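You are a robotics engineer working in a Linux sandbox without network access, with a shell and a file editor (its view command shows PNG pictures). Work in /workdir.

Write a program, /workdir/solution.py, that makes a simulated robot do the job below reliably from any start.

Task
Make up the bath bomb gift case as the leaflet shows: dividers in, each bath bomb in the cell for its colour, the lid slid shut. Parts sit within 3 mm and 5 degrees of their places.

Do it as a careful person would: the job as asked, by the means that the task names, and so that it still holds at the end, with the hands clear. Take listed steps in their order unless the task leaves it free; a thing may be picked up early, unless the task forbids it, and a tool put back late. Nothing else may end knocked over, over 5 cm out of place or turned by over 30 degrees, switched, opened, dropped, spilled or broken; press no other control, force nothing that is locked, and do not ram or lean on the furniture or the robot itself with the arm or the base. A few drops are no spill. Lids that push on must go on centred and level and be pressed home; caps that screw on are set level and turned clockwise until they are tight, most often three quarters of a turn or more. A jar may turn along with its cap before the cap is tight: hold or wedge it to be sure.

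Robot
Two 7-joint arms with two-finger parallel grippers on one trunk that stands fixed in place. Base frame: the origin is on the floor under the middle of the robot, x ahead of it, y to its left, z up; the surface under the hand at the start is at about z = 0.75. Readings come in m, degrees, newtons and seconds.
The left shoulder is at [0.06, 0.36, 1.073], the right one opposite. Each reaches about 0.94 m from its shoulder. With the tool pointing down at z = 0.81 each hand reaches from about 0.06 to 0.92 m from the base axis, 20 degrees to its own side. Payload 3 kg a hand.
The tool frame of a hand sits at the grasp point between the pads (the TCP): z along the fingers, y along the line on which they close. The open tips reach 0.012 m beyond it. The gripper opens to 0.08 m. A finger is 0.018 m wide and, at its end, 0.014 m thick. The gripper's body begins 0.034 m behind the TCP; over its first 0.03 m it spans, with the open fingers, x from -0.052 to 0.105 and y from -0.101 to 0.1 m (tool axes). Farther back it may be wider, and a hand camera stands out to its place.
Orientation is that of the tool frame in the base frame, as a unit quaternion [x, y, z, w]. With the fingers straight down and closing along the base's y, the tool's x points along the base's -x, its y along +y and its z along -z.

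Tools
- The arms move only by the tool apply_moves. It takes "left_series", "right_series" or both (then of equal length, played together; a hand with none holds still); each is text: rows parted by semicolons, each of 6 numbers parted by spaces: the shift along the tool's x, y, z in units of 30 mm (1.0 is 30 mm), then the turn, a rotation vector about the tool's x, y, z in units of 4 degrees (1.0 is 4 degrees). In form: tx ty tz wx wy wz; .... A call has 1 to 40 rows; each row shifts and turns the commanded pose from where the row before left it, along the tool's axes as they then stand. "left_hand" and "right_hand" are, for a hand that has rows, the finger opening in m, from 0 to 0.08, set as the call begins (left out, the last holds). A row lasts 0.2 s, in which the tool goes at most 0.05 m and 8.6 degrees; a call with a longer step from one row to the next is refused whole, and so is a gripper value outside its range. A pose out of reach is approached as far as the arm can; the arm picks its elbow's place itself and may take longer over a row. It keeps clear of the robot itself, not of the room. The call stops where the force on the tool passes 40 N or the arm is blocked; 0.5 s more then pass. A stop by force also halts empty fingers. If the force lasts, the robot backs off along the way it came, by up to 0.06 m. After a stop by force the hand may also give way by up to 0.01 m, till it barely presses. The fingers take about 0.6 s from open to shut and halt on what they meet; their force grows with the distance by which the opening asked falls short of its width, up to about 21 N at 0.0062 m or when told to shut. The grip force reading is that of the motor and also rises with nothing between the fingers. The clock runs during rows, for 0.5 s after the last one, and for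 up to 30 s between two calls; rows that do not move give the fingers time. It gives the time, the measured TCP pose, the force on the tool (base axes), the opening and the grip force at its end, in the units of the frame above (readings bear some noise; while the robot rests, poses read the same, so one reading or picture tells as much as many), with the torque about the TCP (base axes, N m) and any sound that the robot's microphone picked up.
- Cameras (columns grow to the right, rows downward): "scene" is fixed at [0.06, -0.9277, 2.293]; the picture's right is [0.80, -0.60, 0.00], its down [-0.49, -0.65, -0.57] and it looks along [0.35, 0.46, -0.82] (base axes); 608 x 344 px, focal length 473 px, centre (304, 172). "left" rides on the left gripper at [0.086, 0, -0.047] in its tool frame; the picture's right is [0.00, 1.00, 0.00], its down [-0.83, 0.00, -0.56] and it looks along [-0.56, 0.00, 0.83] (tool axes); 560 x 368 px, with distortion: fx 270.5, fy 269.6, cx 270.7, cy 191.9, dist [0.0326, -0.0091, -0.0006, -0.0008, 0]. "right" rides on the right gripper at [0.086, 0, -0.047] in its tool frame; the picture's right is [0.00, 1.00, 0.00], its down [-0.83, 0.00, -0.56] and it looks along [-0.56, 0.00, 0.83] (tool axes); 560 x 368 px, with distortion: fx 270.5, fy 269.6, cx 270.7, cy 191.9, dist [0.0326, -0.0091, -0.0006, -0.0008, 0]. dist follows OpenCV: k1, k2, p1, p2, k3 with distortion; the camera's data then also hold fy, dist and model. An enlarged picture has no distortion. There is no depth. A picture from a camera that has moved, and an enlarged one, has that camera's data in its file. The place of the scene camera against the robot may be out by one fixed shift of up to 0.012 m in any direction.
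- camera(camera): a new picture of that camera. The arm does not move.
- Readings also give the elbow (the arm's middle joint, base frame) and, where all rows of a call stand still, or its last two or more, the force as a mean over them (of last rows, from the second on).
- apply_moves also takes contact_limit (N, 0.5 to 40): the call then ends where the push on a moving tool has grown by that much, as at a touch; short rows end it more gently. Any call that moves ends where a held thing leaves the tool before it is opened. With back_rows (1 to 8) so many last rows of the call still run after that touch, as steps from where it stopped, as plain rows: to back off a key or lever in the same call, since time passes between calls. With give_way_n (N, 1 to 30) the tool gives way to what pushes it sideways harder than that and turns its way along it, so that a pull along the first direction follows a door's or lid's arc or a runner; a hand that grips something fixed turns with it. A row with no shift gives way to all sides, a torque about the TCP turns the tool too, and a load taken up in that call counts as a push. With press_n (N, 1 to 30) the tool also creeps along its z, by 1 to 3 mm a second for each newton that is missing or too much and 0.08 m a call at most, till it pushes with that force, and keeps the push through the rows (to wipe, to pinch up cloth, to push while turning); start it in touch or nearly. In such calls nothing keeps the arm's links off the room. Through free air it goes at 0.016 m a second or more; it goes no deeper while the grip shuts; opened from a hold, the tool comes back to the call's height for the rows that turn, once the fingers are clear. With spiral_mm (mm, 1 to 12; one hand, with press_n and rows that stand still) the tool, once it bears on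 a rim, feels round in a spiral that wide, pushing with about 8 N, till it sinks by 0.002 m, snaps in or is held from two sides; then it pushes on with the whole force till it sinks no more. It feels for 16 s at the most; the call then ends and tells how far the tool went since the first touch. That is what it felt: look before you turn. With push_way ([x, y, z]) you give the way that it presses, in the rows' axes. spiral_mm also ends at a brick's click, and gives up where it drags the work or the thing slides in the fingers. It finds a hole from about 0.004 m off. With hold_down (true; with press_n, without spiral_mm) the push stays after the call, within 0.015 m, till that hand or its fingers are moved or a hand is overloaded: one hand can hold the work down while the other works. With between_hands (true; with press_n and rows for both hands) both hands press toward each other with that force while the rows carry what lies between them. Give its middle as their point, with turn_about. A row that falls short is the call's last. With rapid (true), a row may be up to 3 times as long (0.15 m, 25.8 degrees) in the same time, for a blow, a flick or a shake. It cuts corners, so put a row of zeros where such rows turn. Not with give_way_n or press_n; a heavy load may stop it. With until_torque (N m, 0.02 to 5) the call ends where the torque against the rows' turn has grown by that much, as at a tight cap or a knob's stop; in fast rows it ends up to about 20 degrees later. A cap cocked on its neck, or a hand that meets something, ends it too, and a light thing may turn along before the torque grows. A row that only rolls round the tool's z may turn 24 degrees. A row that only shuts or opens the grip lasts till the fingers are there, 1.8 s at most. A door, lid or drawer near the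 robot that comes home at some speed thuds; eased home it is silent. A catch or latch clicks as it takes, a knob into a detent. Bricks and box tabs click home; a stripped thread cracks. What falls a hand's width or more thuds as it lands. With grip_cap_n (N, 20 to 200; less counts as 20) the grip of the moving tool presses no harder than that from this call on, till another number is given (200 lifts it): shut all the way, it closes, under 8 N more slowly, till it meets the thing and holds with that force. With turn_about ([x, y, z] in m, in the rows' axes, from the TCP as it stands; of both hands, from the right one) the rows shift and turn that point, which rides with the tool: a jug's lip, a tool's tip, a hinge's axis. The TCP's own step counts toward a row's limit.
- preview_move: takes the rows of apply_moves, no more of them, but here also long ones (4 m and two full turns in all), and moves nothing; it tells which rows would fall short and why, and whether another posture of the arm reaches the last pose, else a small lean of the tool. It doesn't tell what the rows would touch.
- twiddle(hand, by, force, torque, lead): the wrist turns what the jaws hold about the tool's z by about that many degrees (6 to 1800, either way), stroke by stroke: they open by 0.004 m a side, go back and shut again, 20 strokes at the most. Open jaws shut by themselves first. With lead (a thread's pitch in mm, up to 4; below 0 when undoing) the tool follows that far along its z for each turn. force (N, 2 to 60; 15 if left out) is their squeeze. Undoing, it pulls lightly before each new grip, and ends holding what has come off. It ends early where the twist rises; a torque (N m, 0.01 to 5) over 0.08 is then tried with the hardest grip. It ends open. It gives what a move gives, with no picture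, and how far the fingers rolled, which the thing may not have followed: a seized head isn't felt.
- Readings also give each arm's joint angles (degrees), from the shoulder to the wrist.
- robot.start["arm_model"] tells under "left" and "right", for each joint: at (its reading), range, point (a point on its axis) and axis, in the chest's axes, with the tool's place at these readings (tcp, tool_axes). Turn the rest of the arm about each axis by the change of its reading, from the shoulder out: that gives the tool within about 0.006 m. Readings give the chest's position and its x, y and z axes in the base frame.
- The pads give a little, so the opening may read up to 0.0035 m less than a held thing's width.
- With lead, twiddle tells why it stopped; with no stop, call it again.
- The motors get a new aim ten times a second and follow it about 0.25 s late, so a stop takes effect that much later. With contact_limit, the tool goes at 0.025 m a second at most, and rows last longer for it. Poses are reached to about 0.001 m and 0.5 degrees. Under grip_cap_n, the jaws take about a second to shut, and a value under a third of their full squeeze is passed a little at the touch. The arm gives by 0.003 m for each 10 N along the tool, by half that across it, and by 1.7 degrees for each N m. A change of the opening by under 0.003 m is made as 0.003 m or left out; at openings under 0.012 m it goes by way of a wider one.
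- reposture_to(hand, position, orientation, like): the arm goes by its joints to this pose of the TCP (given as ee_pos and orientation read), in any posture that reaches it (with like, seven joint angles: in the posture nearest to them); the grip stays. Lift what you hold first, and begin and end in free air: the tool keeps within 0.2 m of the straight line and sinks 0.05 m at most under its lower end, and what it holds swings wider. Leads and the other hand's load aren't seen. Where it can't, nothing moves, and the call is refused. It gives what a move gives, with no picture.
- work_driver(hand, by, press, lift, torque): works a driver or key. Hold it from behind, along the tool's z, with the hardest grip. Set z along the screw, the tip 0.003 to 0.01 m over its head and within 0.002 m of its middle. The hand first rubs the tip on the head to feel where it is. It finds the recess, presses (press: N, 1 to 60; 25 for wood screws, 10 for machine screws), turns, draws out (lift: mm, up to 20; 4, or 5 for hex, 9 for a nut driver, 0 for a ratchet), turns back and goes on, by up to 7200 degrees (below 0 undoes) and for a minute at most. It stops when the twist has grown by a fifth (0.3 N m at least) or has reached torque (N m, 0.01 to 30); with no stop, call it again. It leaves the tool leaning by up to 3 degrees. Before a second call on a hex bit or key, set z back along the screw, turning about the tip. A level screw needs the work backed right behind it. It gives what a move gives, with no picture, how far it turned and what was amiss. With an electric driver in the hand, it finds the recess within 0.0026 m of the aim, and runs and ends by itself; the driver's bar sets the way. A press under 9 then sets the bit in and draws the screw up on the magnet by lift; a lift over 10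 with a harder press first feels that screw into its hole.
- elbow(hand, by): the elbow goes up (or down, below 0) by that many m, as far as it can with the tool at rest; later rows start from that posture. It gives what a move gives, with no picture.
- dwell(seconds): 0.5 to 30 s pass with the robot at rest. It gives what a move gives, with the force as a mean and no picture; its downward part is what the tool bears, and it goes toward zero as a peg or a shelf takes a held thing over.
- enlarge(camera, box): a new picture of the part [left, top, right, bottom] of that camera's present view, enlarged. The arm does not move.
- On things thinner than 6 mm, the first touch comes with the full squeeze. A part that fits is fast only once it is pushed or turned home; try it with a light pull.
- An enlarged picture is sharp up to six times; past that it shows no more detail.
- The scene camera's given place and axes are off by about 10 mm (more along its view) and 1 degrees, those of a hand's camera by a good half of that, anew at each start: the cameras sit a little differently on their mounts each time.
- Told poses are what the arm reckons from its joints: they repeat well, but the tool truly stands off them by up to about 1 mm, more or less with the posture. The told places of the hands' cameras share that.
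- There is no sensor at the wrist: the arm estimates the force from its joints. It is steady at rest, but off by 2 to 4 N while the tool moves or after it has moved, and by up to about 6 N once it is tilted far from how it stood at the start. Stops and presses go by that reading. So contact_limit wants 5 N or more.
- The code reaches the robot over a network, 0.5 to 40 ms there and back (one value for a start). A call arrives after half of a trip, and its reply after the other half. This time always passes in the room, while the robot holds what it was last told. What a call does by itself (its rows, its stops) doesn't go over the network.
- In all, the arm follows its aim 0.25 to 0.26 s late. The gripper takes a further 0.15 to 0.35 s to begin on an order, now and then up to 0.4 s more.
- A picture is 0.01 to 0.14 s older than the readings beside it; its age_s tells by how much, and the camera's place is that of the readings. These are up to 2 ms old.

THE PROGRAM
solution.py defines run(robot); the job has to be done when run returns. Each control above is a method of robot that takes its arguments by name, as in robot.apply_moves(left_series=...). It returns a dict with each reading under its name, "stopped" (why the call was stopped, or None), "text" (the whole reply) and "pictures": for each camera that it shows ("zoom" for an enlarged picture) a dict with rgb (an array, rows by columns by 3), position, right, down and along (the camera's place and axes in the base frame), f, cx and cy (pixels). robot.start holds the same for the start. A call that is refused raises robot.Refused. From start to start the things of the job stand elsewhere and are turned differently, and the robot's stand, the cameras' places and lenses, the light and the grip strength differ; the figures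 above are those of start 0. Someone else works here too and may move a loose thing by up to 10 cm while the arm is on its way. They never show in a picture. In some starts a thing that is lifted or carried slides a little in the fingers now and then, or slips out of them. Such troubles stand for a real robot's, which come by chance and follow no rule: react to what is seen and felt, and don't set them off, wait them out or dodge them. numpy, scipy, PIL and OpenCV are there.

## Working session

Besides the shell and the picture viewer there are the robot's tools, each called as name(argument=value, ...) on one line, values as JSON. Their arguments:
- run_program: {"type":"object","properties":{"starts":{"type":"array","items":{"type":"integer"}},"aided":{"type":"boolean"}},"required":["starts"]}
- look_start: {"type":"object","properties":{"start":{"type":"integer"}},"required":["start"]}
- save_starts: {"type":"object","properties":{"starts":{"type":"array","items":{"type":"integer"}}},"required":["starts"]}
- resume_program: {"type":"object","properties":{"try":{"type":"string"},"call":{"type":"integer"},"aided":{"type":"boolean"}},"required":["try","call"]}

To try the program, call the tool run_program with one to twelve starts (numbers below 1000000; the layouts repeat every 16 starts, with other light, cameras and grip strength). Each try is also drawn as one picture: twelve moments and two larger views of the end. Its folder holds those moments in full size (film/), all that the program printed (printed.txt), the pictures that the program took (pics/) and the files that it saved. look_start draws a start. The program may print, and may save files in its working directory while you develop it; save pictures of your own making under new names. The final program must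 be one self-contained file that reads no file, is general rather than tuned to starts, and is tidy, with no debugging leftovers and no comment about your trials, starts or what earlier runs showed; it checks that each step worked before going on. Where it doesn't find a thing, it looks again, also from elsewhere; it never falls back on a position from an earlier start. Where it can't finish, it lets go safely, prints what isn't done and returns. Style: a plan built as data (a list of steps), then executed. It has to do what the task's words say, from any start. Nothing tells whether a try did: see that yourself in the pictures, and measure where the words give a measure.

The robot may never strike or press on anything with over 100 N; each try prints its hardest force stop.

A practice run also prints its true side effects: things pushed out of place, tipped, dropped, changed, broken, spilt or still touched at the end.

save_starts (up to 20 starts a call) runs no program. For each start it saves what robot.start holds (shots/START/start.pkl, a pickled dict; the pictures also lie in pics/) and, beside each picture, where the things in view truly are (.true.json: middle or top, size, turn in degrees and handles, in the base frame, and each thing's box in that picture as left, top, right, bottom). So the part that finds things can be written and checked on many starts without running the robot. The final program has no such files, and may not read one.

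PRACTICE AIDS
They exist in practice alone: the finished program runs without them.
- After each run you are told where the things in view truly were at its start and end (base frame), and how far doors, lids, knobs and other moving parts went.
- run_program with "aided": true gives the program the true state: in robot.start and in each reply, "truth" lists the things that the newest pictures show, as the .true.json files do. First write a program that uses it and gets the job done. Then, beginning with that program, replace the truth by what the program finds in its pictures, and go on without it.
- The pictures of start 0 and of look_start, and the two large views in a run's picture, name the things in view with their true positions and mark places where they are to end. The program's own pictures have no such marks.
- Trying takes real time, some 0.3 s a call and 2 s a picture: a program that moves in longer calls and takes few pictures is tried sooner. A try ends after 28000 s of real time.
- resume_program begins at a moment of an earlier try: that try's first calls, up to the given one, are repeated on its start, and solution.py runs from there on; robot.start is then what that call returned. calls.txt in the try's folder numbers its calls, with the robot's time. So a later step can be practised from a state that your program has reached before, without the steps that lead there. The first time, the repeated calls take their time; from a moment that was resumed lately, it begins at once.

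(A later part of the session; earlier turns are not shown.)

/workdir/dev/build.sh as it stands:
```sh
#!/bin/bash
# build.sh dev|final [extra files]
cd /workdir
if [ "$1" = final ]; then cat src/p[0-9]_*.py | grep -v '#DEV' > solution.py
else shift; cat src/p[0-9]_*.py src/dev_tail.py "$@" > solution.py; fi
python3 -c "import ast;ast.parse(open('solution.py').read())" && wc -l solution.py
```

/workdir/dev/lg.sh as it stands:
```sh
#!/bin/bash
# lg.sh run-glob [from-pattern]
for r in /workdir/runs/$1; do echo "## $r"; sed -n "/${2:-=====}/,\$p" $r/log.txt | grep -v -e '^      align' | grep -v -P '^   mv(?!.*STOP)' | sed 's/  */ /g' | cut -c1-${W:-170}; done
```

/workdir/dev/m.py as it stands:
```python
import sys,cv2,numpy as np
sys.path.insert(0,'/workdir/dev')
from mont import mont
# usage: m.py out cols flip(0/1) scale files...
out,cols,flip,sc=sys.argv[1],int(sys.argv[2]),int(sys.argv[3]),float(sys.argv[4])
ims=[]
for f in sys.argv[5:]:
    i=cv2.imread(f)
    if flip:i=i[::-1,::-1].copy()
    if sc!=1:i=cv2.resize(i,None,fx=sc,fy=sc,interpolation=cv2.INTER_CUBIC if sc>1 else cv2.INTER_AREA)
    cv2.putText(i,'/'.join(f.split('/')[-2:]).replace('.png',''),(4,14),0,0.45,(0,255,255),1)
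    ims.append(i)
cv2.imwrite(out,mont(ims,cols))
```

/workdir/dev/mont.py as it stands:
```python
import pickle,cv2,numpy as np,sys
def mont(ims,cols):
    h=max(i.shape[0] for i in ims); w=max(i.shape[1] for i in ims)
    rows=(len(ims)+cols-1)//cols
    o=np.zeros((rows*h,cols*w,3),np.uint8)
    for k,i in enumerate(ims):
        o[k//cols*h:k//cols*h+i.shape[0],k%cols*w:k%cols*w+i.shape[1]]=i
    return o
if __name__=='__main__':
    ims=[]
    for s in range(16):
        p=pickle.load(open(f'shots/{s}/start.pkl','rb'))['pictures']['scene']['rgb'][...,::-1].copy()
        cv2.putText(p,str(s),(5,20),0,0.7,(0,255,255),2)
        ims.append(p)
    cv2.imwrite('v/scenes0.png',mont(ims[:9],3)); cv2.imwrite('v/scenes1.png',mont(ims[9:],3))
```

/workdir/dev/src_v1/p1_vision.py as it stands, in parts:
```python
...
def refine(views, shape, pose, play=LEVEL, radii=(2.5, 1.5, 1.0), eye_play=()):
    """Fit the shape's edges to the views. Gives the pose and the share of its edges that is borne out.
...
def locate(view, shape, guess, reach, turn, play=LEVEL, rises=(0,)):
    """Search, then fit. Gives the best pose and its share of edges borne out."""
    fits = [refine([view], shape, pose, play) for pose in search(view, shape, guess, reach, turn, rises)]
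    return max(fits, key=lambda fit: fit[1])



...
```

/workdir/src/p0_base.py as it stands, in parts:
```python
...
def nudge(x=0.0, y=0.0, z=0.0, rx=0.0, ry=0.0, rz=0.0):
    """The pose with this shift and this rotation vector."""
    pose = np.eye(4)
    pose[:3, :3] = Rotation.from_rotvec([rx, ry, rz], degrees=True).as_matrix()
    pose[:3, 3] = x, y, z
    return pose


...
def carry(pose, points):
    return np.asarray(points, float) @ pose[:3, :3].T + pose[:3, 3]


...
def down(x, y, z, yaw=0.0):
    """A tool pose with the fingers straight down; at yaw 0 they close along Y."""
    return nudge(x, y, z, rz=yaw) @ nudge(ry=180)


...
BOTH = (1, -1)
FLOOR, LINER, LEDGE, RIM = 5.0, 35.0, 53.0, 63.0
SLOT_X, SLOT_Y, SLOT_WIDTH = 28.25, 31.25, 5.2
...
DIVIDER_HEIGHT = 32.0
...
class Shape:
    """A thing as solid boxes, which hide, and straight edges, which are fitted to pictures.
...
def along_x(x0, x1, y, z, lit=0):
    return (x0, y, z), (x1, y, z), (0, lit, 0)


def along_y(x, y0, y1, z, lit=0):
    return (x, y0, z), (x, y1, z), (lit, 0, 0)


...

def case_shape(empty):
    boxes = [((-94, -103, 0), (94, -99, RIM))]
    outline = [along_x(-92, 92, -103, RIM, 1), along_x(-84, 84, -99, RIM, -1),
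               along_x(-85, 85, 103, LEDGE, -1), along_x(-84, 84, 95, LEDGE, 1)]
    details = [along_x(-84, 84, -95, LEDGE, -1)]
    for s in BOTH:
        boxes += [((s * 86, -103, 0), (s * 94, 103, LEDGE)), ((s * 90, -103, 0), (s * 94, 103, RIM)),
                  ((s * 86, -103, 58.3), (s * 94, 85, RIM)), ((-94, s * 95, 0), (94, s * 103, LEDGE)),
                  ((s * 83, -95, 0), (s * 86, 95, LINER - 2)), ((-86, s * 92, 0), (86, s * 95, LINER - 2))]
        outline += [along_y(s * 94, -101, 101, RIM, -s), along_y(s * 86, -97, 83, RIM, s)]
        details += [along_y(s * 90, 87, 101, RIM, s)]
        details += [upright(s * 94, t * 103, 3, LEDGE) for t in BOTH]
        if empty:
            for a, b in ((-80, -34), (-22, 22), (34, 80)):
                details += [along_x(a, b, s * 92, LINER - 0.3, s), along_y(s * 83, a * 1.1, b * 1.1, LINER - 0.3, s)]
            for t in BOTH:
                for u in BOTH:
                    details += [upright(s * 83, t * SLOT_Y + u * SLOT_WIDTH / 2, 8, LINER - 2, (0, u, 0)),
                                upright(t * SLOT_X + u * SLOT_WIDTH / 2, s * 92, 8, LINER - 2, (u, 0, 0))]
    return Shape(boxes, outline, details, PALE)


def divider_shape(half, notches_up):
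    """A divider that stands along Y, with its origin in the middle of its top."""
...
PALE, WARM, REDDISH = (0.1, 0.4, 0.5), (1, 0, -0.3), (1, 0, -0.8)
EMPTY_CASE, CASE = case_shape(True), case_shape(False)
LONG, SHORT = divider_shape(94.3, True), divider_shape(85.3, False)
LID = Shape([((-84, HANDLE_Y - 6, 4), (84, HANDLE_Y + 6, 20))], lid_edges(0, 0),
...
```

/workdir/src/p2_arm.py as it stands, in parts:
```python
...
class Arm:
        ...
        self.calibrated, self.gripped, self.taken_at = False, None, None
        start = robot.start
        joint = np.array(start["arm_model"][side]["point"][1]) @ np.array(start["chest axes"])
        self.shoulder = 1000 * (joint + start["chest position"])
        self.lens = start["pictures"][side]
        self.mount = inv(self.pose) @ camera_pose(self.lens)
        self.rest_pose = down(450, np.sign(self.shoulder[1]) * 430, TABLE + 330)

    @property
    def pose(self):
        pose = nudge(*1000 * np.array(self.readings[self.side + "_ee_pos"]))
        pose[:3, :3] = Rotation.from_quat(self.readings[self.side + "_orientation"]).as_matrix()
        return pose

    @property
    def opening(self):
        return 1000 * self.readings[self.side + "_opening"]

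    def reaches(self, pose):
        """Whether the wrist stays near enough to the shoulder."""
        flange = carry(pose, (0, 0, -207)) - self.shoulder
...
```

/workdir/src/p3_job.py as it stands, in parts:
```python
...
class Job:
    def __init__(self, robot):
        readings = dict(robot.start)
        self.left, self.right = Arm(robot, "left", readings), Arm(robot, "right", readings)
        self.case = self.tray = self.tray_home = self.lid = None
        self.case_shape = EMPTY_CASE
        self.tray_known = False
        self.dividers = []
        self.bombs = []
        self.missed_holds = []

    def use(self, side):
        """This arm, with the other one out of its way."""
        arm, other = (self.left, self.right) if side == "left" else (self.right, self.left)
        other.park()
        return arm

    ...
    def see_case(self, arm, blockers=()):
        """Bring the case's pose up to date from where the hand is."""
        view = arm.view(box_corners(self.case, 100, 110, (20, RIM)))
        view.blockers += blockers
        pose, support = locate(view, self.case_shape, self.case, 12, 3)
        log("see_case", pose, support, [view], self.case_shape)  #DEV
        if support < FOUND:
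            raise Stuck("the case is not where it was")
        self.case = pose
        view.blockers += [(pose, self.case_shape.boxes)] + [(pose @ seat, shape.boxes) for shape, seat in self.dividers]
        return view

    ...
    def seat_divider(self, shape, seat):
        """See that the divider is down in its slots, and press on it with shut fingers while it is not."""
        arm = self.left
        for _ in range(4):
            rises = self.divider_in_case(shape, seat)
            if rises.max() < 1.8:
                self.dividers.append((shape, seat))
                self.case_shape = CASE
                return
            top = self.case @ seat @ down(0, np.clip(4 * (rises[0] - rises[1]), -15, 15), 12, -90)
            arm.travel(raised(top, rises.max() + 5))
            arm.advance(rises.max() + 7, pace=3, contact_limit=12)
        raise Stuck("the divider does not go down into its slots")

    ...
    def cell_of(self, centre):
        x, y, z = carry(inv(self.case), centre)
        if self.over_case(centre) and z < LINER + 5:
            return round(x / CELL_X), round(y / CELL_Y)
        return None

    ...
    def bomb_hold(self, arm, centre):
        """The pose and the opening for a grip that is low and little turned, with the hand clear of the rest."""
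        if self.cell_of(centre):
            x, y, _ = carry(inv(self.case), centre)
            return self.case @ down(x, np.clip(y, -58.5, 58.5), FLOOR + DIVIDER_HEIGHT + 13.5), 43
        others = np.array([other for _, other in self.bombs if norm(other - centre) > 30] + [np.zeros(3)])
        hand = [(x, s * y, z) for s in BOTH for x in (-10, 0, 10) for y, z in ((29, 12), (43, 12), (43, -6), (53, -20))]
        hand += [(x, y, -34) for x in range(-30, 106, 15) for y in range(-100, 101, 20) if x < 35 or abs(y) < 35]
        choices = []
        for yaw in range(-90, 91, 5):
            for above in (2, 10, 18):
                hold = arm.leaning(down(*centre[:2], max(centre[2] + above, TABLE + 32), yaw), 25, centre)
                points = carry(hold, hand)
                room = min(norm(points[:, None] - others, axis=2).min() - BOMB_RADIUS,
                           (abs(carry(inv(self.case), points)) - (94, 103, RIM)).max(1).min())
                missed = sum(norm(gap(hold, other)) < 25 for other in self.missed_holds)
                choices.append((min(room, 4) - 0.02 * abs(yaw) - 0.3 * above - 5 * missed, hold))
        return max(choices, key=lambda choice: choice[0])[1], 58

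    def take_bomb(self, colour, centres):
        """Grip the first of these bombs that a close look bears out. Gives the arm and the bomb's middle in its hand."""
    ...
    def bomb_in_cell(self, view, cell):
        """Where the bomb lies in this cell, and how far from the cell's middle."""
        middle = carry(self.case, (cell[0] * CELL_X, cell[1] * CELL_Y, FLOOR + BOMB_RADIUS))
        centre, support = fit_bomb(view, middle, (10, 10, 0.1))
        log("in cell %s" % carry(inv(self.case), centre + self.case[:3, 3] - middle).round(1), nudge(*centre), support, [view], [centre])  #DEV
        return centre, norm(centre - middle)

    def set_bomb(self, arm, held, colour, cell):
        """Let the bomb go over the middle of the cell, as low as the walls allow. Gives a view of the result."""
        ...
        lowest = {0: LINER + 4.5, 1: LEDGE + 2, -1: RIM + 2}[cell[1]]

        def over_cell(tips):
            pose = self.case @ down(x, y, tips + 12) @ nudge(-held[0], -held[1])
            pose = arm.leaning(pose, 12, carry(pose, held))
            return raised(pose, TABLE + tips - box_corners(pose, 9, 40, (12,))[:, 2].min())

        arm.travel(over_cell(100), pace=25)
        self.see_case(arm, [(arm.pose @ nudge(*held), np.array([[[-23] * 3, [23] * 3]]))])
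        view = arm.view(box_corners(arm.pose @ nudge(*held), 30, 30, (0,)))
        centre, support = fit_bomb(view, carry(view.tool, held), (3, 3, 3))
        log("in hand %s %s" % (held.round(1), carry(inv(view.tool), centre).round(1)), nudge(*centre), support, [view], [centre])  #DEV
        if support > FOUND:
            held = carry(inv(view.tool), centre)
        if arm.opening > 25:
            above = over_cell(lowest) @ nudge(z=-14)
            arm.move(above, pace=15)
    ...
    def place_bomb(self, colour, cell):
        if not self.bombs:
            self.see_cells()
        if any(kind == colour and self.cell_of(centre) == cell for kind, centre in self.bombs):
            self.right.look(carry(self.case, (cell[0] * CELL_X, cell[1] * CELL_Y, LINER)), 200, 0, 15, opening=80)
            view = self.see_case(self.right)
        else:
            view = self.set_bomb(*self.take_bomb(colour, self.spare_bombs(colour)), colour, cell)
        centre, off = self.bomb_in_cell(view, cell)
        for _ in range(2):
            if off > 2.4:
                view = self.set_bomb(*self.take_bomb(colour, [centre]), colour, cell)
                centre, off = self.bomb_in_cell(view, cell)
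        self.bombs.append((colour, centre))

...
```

```bash
cd /workdir && sed -n '/#058/,/STUCK/p' runs/020_start26/log.txt | head -24 | cut -c1-150; W=150 dev/lg.sh '020_*27' 'near long' | grep -e 'in cell \[' -e STUCK -e release -e 'END.*bomb' -e 'TRUTH.*divider'; r=runs/020_start26; python3 dev/m.py v/a.png 2 0 1 $r/o060.jpg $r/o061.jpg $r/o066.jpg $r/o094.jpg
```

```text
in hand [-0.5  0.   1. ] [-0.5 -0.1  1.3] [675.68 -95.85 861.17] yaw -0.00 sup 0.99  #058
   mv r t=284.9 n=5 [667.9 -95.5 816. ] yaw 0.3 F [-0.1, 0.9, -1.0] open 43.7 27.3  
      align [ 0.14  0.22  0.24 -0.03  0.29  0.27]
   mv r t=286.2 n=4 [668.1 -95.7 801.7] yaw 0.3 F [-0.5, -0.6, -0.5] open 43.7 28.1  
release [ 0.4 -0.3 50.2]
   mv r t=287.7 n=4 [668.1 -95.7 801.7] yaw 0.3 F [-0.5, -0.6, 0.2] open 51.7 0.1  
   mv r t=289.4 n=6 [668.1 -95.8 861.9] yaw 0.3 F [-1.0, -0.2, -0.7] open 51.7 0.0  
see_case [674.91 -95.41 749.96] yaw 0.16 sup 0.99  #059
in cell [ 3.3 -0.3  0. ] [678.19 -95.65 777.47] yaw -0.00 sup 0.88  #060
   mv r t=290.6 n=2 [678.5 -95.1 880.4] yaw 0.3 F [-1.1, -0.7, -1.3] open 42.6 0.0  
bomb [676.94 -95.72 778.78] yaw -0.00 sup 0.99  #061
   mv r t=291.9 n=3 [676.8 -96.2 838.7] yaw 0.3 F [0.0, -1.0, -0.3] open 42.6 0.1  
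   mv r t=294.2 n=9 [677.  -96.9 799.7] yaw 0.3 F [1.0, -0.1, 1.0] open 42.6 0.0  
   mv r t=296.5 n=5 [679.2 -95.  811.8] yaw 0.3 F [-2.6, -0.8, 20.2] open 0.0 20.1  
   mv r t=298.5 n=4 [679.2 -94.9 811.6] yaw 0.3 F [0.2, 0.0, 1.6] open 8.2 0.3  
   mv r t=299.8 n=4 [676.6 -96.5 840.2] yaw 0.2 F [-0.3, -0.2, -1.1] open 8.1 0.0  
STUCK the bomb was missed
 TRUTH in hand long divider [-19.0, 1.0, 27.0] 15
STUCK the load slid in the fingers
 TRUTH in hand long divider [-21.0, 1.0, 3.0] 0
 TRUTH in hand short divider [-11.0, 0.0, 3.0] 0
 TRUTH in hand short divider [-12.0, 0.0, 12.0] 0
release [ 0.8 -0. 48.4]
in cell [ 1.6 -0.1 0. ] [653.74 114.31 777.31] yaw -0.00 sup 0.69 #047
release [-0.2 0.4 64.9]
in cell [0.7 0.3 0. ] [533.62 164.26 777.23] yaw -0.00 sup 0.79 #052
release [-0. -0.1 73.8]
in cell [-1.8 0.3 -0. ] [593.17 44.92 777.49] yaw -0.00 sup 0.52 #057
release [-0.1 0.1 49.1]
in cell [ 1.2 -0.1 -0. ] [589.31 106.89 777.27] yaw -0.00 sup 0.32 #064
release [ 0.2 0.1 65.8]
in cell [ 4.1 -0.1 0. ] [649.39 176.82 777.43] yaw -0.00 sup 0.84 #069
STUCK the bomb was missed
in cell [ 3.9 -1.6 0. ] [649.3 175.25 777.32] yaw -0.00 sup 0.84 #075
STUCK the bomb was missed
in cell [ 1.8 -1.8 0. ] [647.54 174.68 777.46] yaw -0.00 sup 0.76 #081
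STUCK the bomb was missed
in cell [ 3. -0.1 0. ] [648.4 176.6 777.21] yaw -0.00 sup 0.84 #087
STUCK the bomb was missed
in cell [ 1.6 -0.2 -0. ] [646.8 176.47 776.98] yaw -0.00 sup 0.37 #093
release [ 0.2 0.3 74.7]
in cell [0.8 0.2 0. ] [547.62 39.75 777.44] yaw -0.00 sup 0.81 #099
release [ 0.4 0.1 64.3]
in cell [0.6 0.1 0. ] [589.58 170.41 777.24] yaw -0.00 sup 0.73 #104
release [ 0.3 -0.7 48.8]
in cell [ 1.2 -0.5 0. ] [541.24 101.33 777.28] yaw -0.00 sup 0.82 #109
release [ 0.1 -0.4 68. ]
in cell [0.7 0.1 0. ] [659.73 52.32 777.28] yaw -0.00 sup 0.79 #114
END pink bath bomb [57.3 0. 27. ] -54.0 0
END pink bath bomb [-56.8 62.3 27. ] -48.0 0
END yellow bath bomb [-56.4 -1.1 27. ] -83.0 1
END blue bath bomb [59.8 62.1 27. ] -53.0 25
END yellow bath bomb [-0.5 62.4 27. ] -83.0 0
END pink bath bomb [ 3.5 -62.7 27. ] -54.0 0
END blue bath bomb [ 0.1 1. 27. ] -58.0 1
END blue bath bomb [-55.8 -62.5 27. ] -84.0 0
END yellow bath bomb [ 56.8 -62.3 27. ] 55.0 0
```

View /workdir/v/a.png

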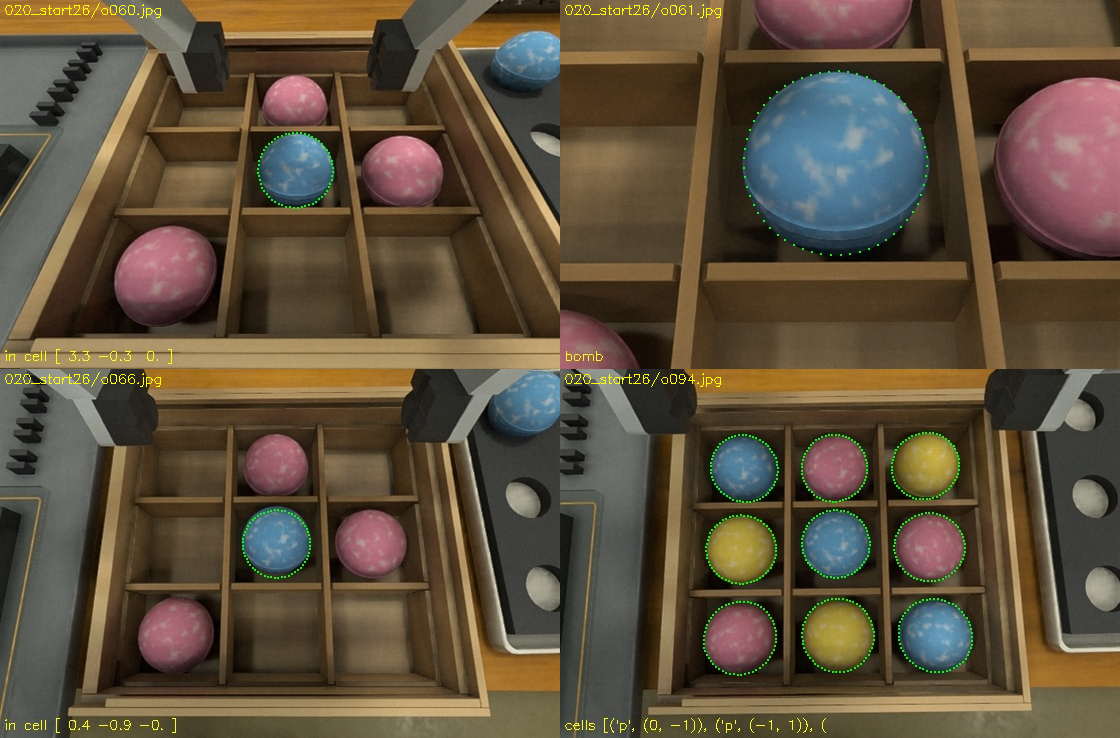

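```bash
cd /workdir && for r in runs/020_start26 runs/020_start27; do grep see_case $r/log.txt | sed 's/see_case//; s/  */ /g; s/yaw//; s/sup//' | tr '\n' ';'; echo; echo; done; r=runs/020_start26; q=runs/020_start27; python3 dev/m.py v/a.png 2 0 1 $r/o057.jpg $r/o059.jpg $q/o054.jpg $q/o056.jpg
```

```text
 [802.35 -95.56 750.56]  -2.32  0.93 #006; [674.35 -94.94 750.46]  0.21  0.93 #007; [674.29 -95.15 750.41]  0.22  0.90 #016; [674.14 -95.19 750.1 ]  0.20  0.93 #017; [674.6 -94.59 750.2 ]  0.35  0.86 #018; [674.55 -95.22 750.42]  0.34  0.98 #022; [674.43 -95.07 750.28]  0.26  0.98 #023; [674.45 -94.71 750.49]  0.31  0.96 #024; [674.41 -94.56 750.37]  0.30  0.97 #028; [674.37 -94.71 750.23]  0.30  0.98 #029; [674.35 -94.53 750.25]  0.30  0.94 #030; [674.49 -94.7 750.23]  0.28  0.98 #034; [674.5 -94.84 750.31]  0.29  0.99 #035; [674.57 -94.88 750.38]  0.31  0.95 #036; [674.91 -95.72 750.16]  0.18  0.99 #038; [675.05 -95.51 749.98]  0.17  0.99 #042; [674.7 -95.39 750.44]  0.15  0.95 #044; [674.46 -95.77 750.07]  0.19  0.99 #047; [674.71 -95.4 750.15]  0.21  0.99 #049; [674.72 -95.5 749.88]  0.12  0.96 #052; [675.26 -95.28 749.97]  0.14  0.99 #054; [668.22 -95.51 750.24]  0.14  0.99 #057; [674.91 -95.41 749.96]  0.16  0.99 #059; [674.82 -95.72 750.03]  0.20  0.99 #063; [674.73 -95.56 750.29]  0.17  0.99 #065; [674.86 -95.44 750.21]  0.17  0.98 #069; [674.9 -95.36 750.2 ]  0.12  0.96 #071; [674.98 -95.48 749.96]  0.16  0.98 #074; [674.6 -95.38 750.26]  0.20  0.99 #076; [674.74 -95.65 750.23]  0.11  0.99 #079; [674.64 -95.55 750.37]  0.15  0.99 #081; [674.74 -95.78 750.27]  0.20  0.99 #084; [674.8 -95.6 750.03]  0.18  0.99 #086; [675.03 -95.39 750.18]  0.11  0.96 #089; [674.77 -95.36 750.07]  0.14  0.95 #091; [674.82 -95.62 750.12]  0.21  0.97 #093; [674.78 -95.52 750.15]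  0.13  0.94 #096; [674.74 -95.28 750.11]  0.15  0.94 #098; [674.78 -95.28 750.1 ]  0.17  0.93 #100; [674.8 -97.73 750.01]  0.25  0.81 #102;

 [595.47 107.11 749.95]  6.47  0.96 #014; [595.33 107.16 749.93]  6.44  0.98 #015; [595.19 106.96 749.59]  6.43  0.89 #016; [595.22 107. 749.73]  6.44  0.99 #024; [595.38 107.35 749.65]  6.42  0.94 #025; [595.21 106.99 749.67]  6.47  0.96 #026; [595.18 106.97 749.77]  6.41  0.96 #030; [595.07 106.72 749.77]  6.49  0.93 #031; [595.04 106.97 749.81]  6.40  0.98 #032; [595.23 106.61 749.91]  6.39  0.94 #036; [595.01 106.89 749.66]  6.38  0.97 #037; [595.11 107.13 749.91]  6.41  0.98 #038; [596.16 108.16 749.42]  6.62  0.95 #040; [596.12 107.64 749.73]  6.65  0.98 #044; [596.01 107.64 749.78]  6.66  0.98 #046; [596.34 108.14 749.59]  6.68  0.99 #049; [596.32 108.3 749.74]  6.66  0.99 #051; [598.95 108.39 750. ]  6.60  0.95 #054; [587.77 106.87 749.99]  6.61  0.89 #056; [596.03 108.11 749.81]  6.62  0.95 #061; [588.13 106.87 749.77]  6.61  0.88 #063; [590.98 107.06 749.84]  6.68  0.97 #066; [596.44 107.82 749.9 ]  6.65  0.96 #068; [596. 108.49 749.27]  6.62  0.95 #072; [596.28 107.78 749.8 ]  6.59  0.95 #074; [596.48 108.39 749.74]  6.62  0.96 #078; [596.55 107.69 749.94]  6.59  0.96 #080; [596.37 108.35 749.65]  6.61  0.96 #084; [596.5 107.77 749.69]  6.60  0.95 #086; [596.31 107.99 749.67]  6.61  0.97 #090; [596.28 107.85 749.46]  6.64  0.95 #092; [595.76 107.92 749.77]  6.61  0.96 #096; [595.67 108.13 749.97]  6.66  0.94 #098; [595.7 107.88 749.71]  6.70  0.99 #101; [596.18 108.12 749.74]  6.65  0.89 #103; [595.98 108.13 749.76]  6.64  0.97 #106; [596.15 108.28 749.78]  6.66  0.92 #108; [595.8 107.71 749.98]  6.56  0.94 #111; [595.78 107.78 749.75]  6.58  0.94 #113; [596.49 108.13 750.03]  6.62  0.96 #115; [596. 108.79 749.17]  6.65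  0.98 #118; [596.33 108.55 749.51]  6.65  0.98 #120; [596.39 108.53 749.5 ]  6.64  0.98 #122; [595.5 106.54 749.83]  6.32  0.79 #124;
```

View /workdir/v/a.png

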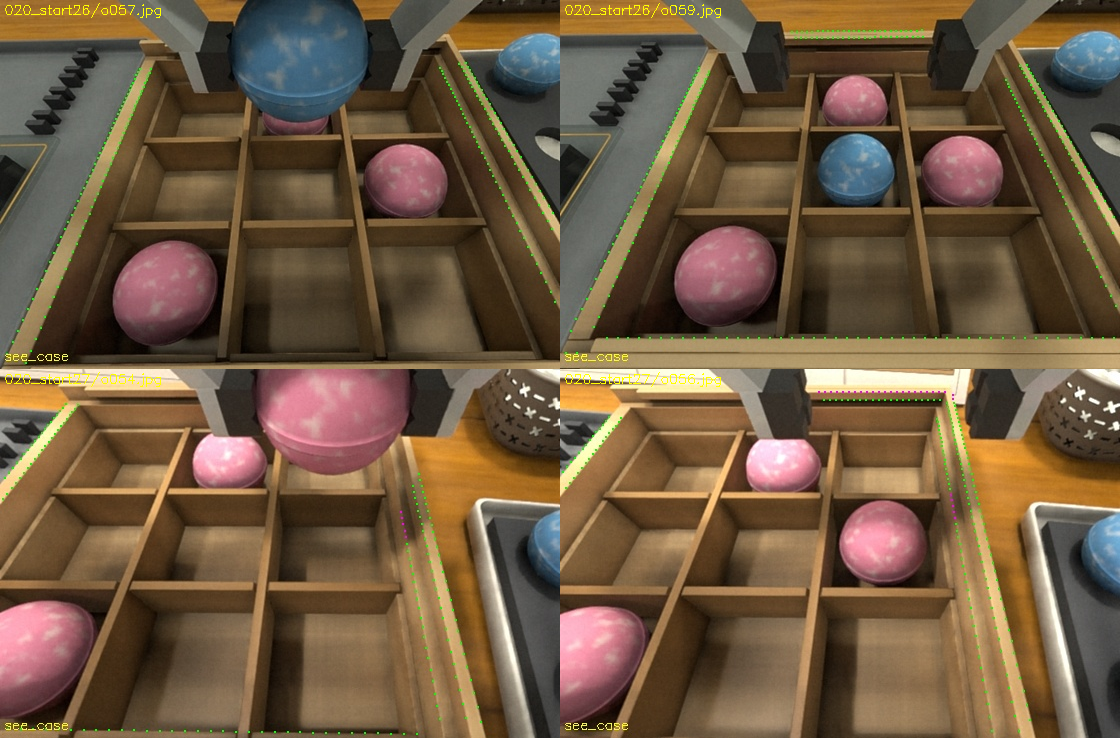

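```bash
cd /workdir && python3 - <<'E'
p='src/p0_base.py'; s=open(p).read()
s=s.replace("def case_shape(empty):\n",'''def case_shape(dividers):
    """The case with none, some or all four of its dividers in."""
''')
s=s.replace("        if empty:\n","        if not dividers:\n")
s=s.replace('''    return Shape(boxes, outline, details, PALE)


def divider_shape''','''        if dividers == 4:
            top = FLOOR + DIVIDER_HEIGHT
            boxes += [((s * SLOT_X - 2, -95, 0), (s * SLOT_X + 2, 95, top)),
                      ((-86, s * SLOT_Y - 2, 0), (86, s * SLOT_Y + 2, top))]
            for a, b in ((-80, -34), (-22, 22), (34, 80)):
                outline += [along_y(s * SLOT_X + t * 2, a * 1.1, b * 1.1, top, -t) for t in BOTH]
                outline += [along_x(a, b, s * SLOT_Y + t * 2, top, -t) for t in BOTH]
    return Shape(boxes, outline, details, PALE)


def divider_shape''')
s=s.replace("EMPTY_CASE, CASE = case_shape(True), case_shape(False)\n","CASES = [case_shape(dividers) for dividers in range(5)]\nBOMB_BOX = np.array([((-21, -21, -21), (21, 21, 21))])\n")
open(p,'w').write(s)
p='src/p3_job.py'; s=open(p).read()
s=s.replace("        self.case_shape = EMPTY_CASE\n","").replace("                self.case_shape = CASE\n","")
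s=s.replace('''    def use(self, side):''','''    @property
    def case_shape(self):
        return CASES[len(self.dividers)]

    def use(self, side):''')
s=s.replace('''        view.blockers += blockers
        pose, support = locate(view, self.case_shape, self.case, 12, 3)
''','''        own = view.blockers + list(blockers)
        view.blockers = own + [(nudge(*centre), BOMB_BOX) for _, centre in self.bombs]
        pose, support = refine([view], self.case_shape, self.case)
        moved = locate(view, self.case_shape, self.case, 12, 3)
        if moved[1] > support + 0.06:
            pose, support = moved
''').replace("        view.blockers += [(pose, self.case_shape.boxes)] + [(pose @ seat","        view.blockers = own + [(pose, self.case_shape.boxes)] + [(pose @ seat")
s=s.replace("np.array([[[-23] * 3, [23] * 3]])","BOMB_BOX * 1.1")
s=s.replace('''        if self.cell_of(centre):
            x, y, _ = carry(inv(self.case), centre)
            return self.case @ down(x, np.clip(y, -58.5, 58.5), FLOOR + DIVIDER_HEIGHT + 13.5), 43
''','')
s=s.replace('''        for _ in range(2):
            if off > 2.4:
                view = self.set_bomb(*self.take_bomb(colour, [centre]), colour, cell)
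                centre, off = self.bomb_in_cell(view, cell)
''','')
open(p,'w').write(s)
E
dev/build.sh dev
```

```text
1165 solution.py
```

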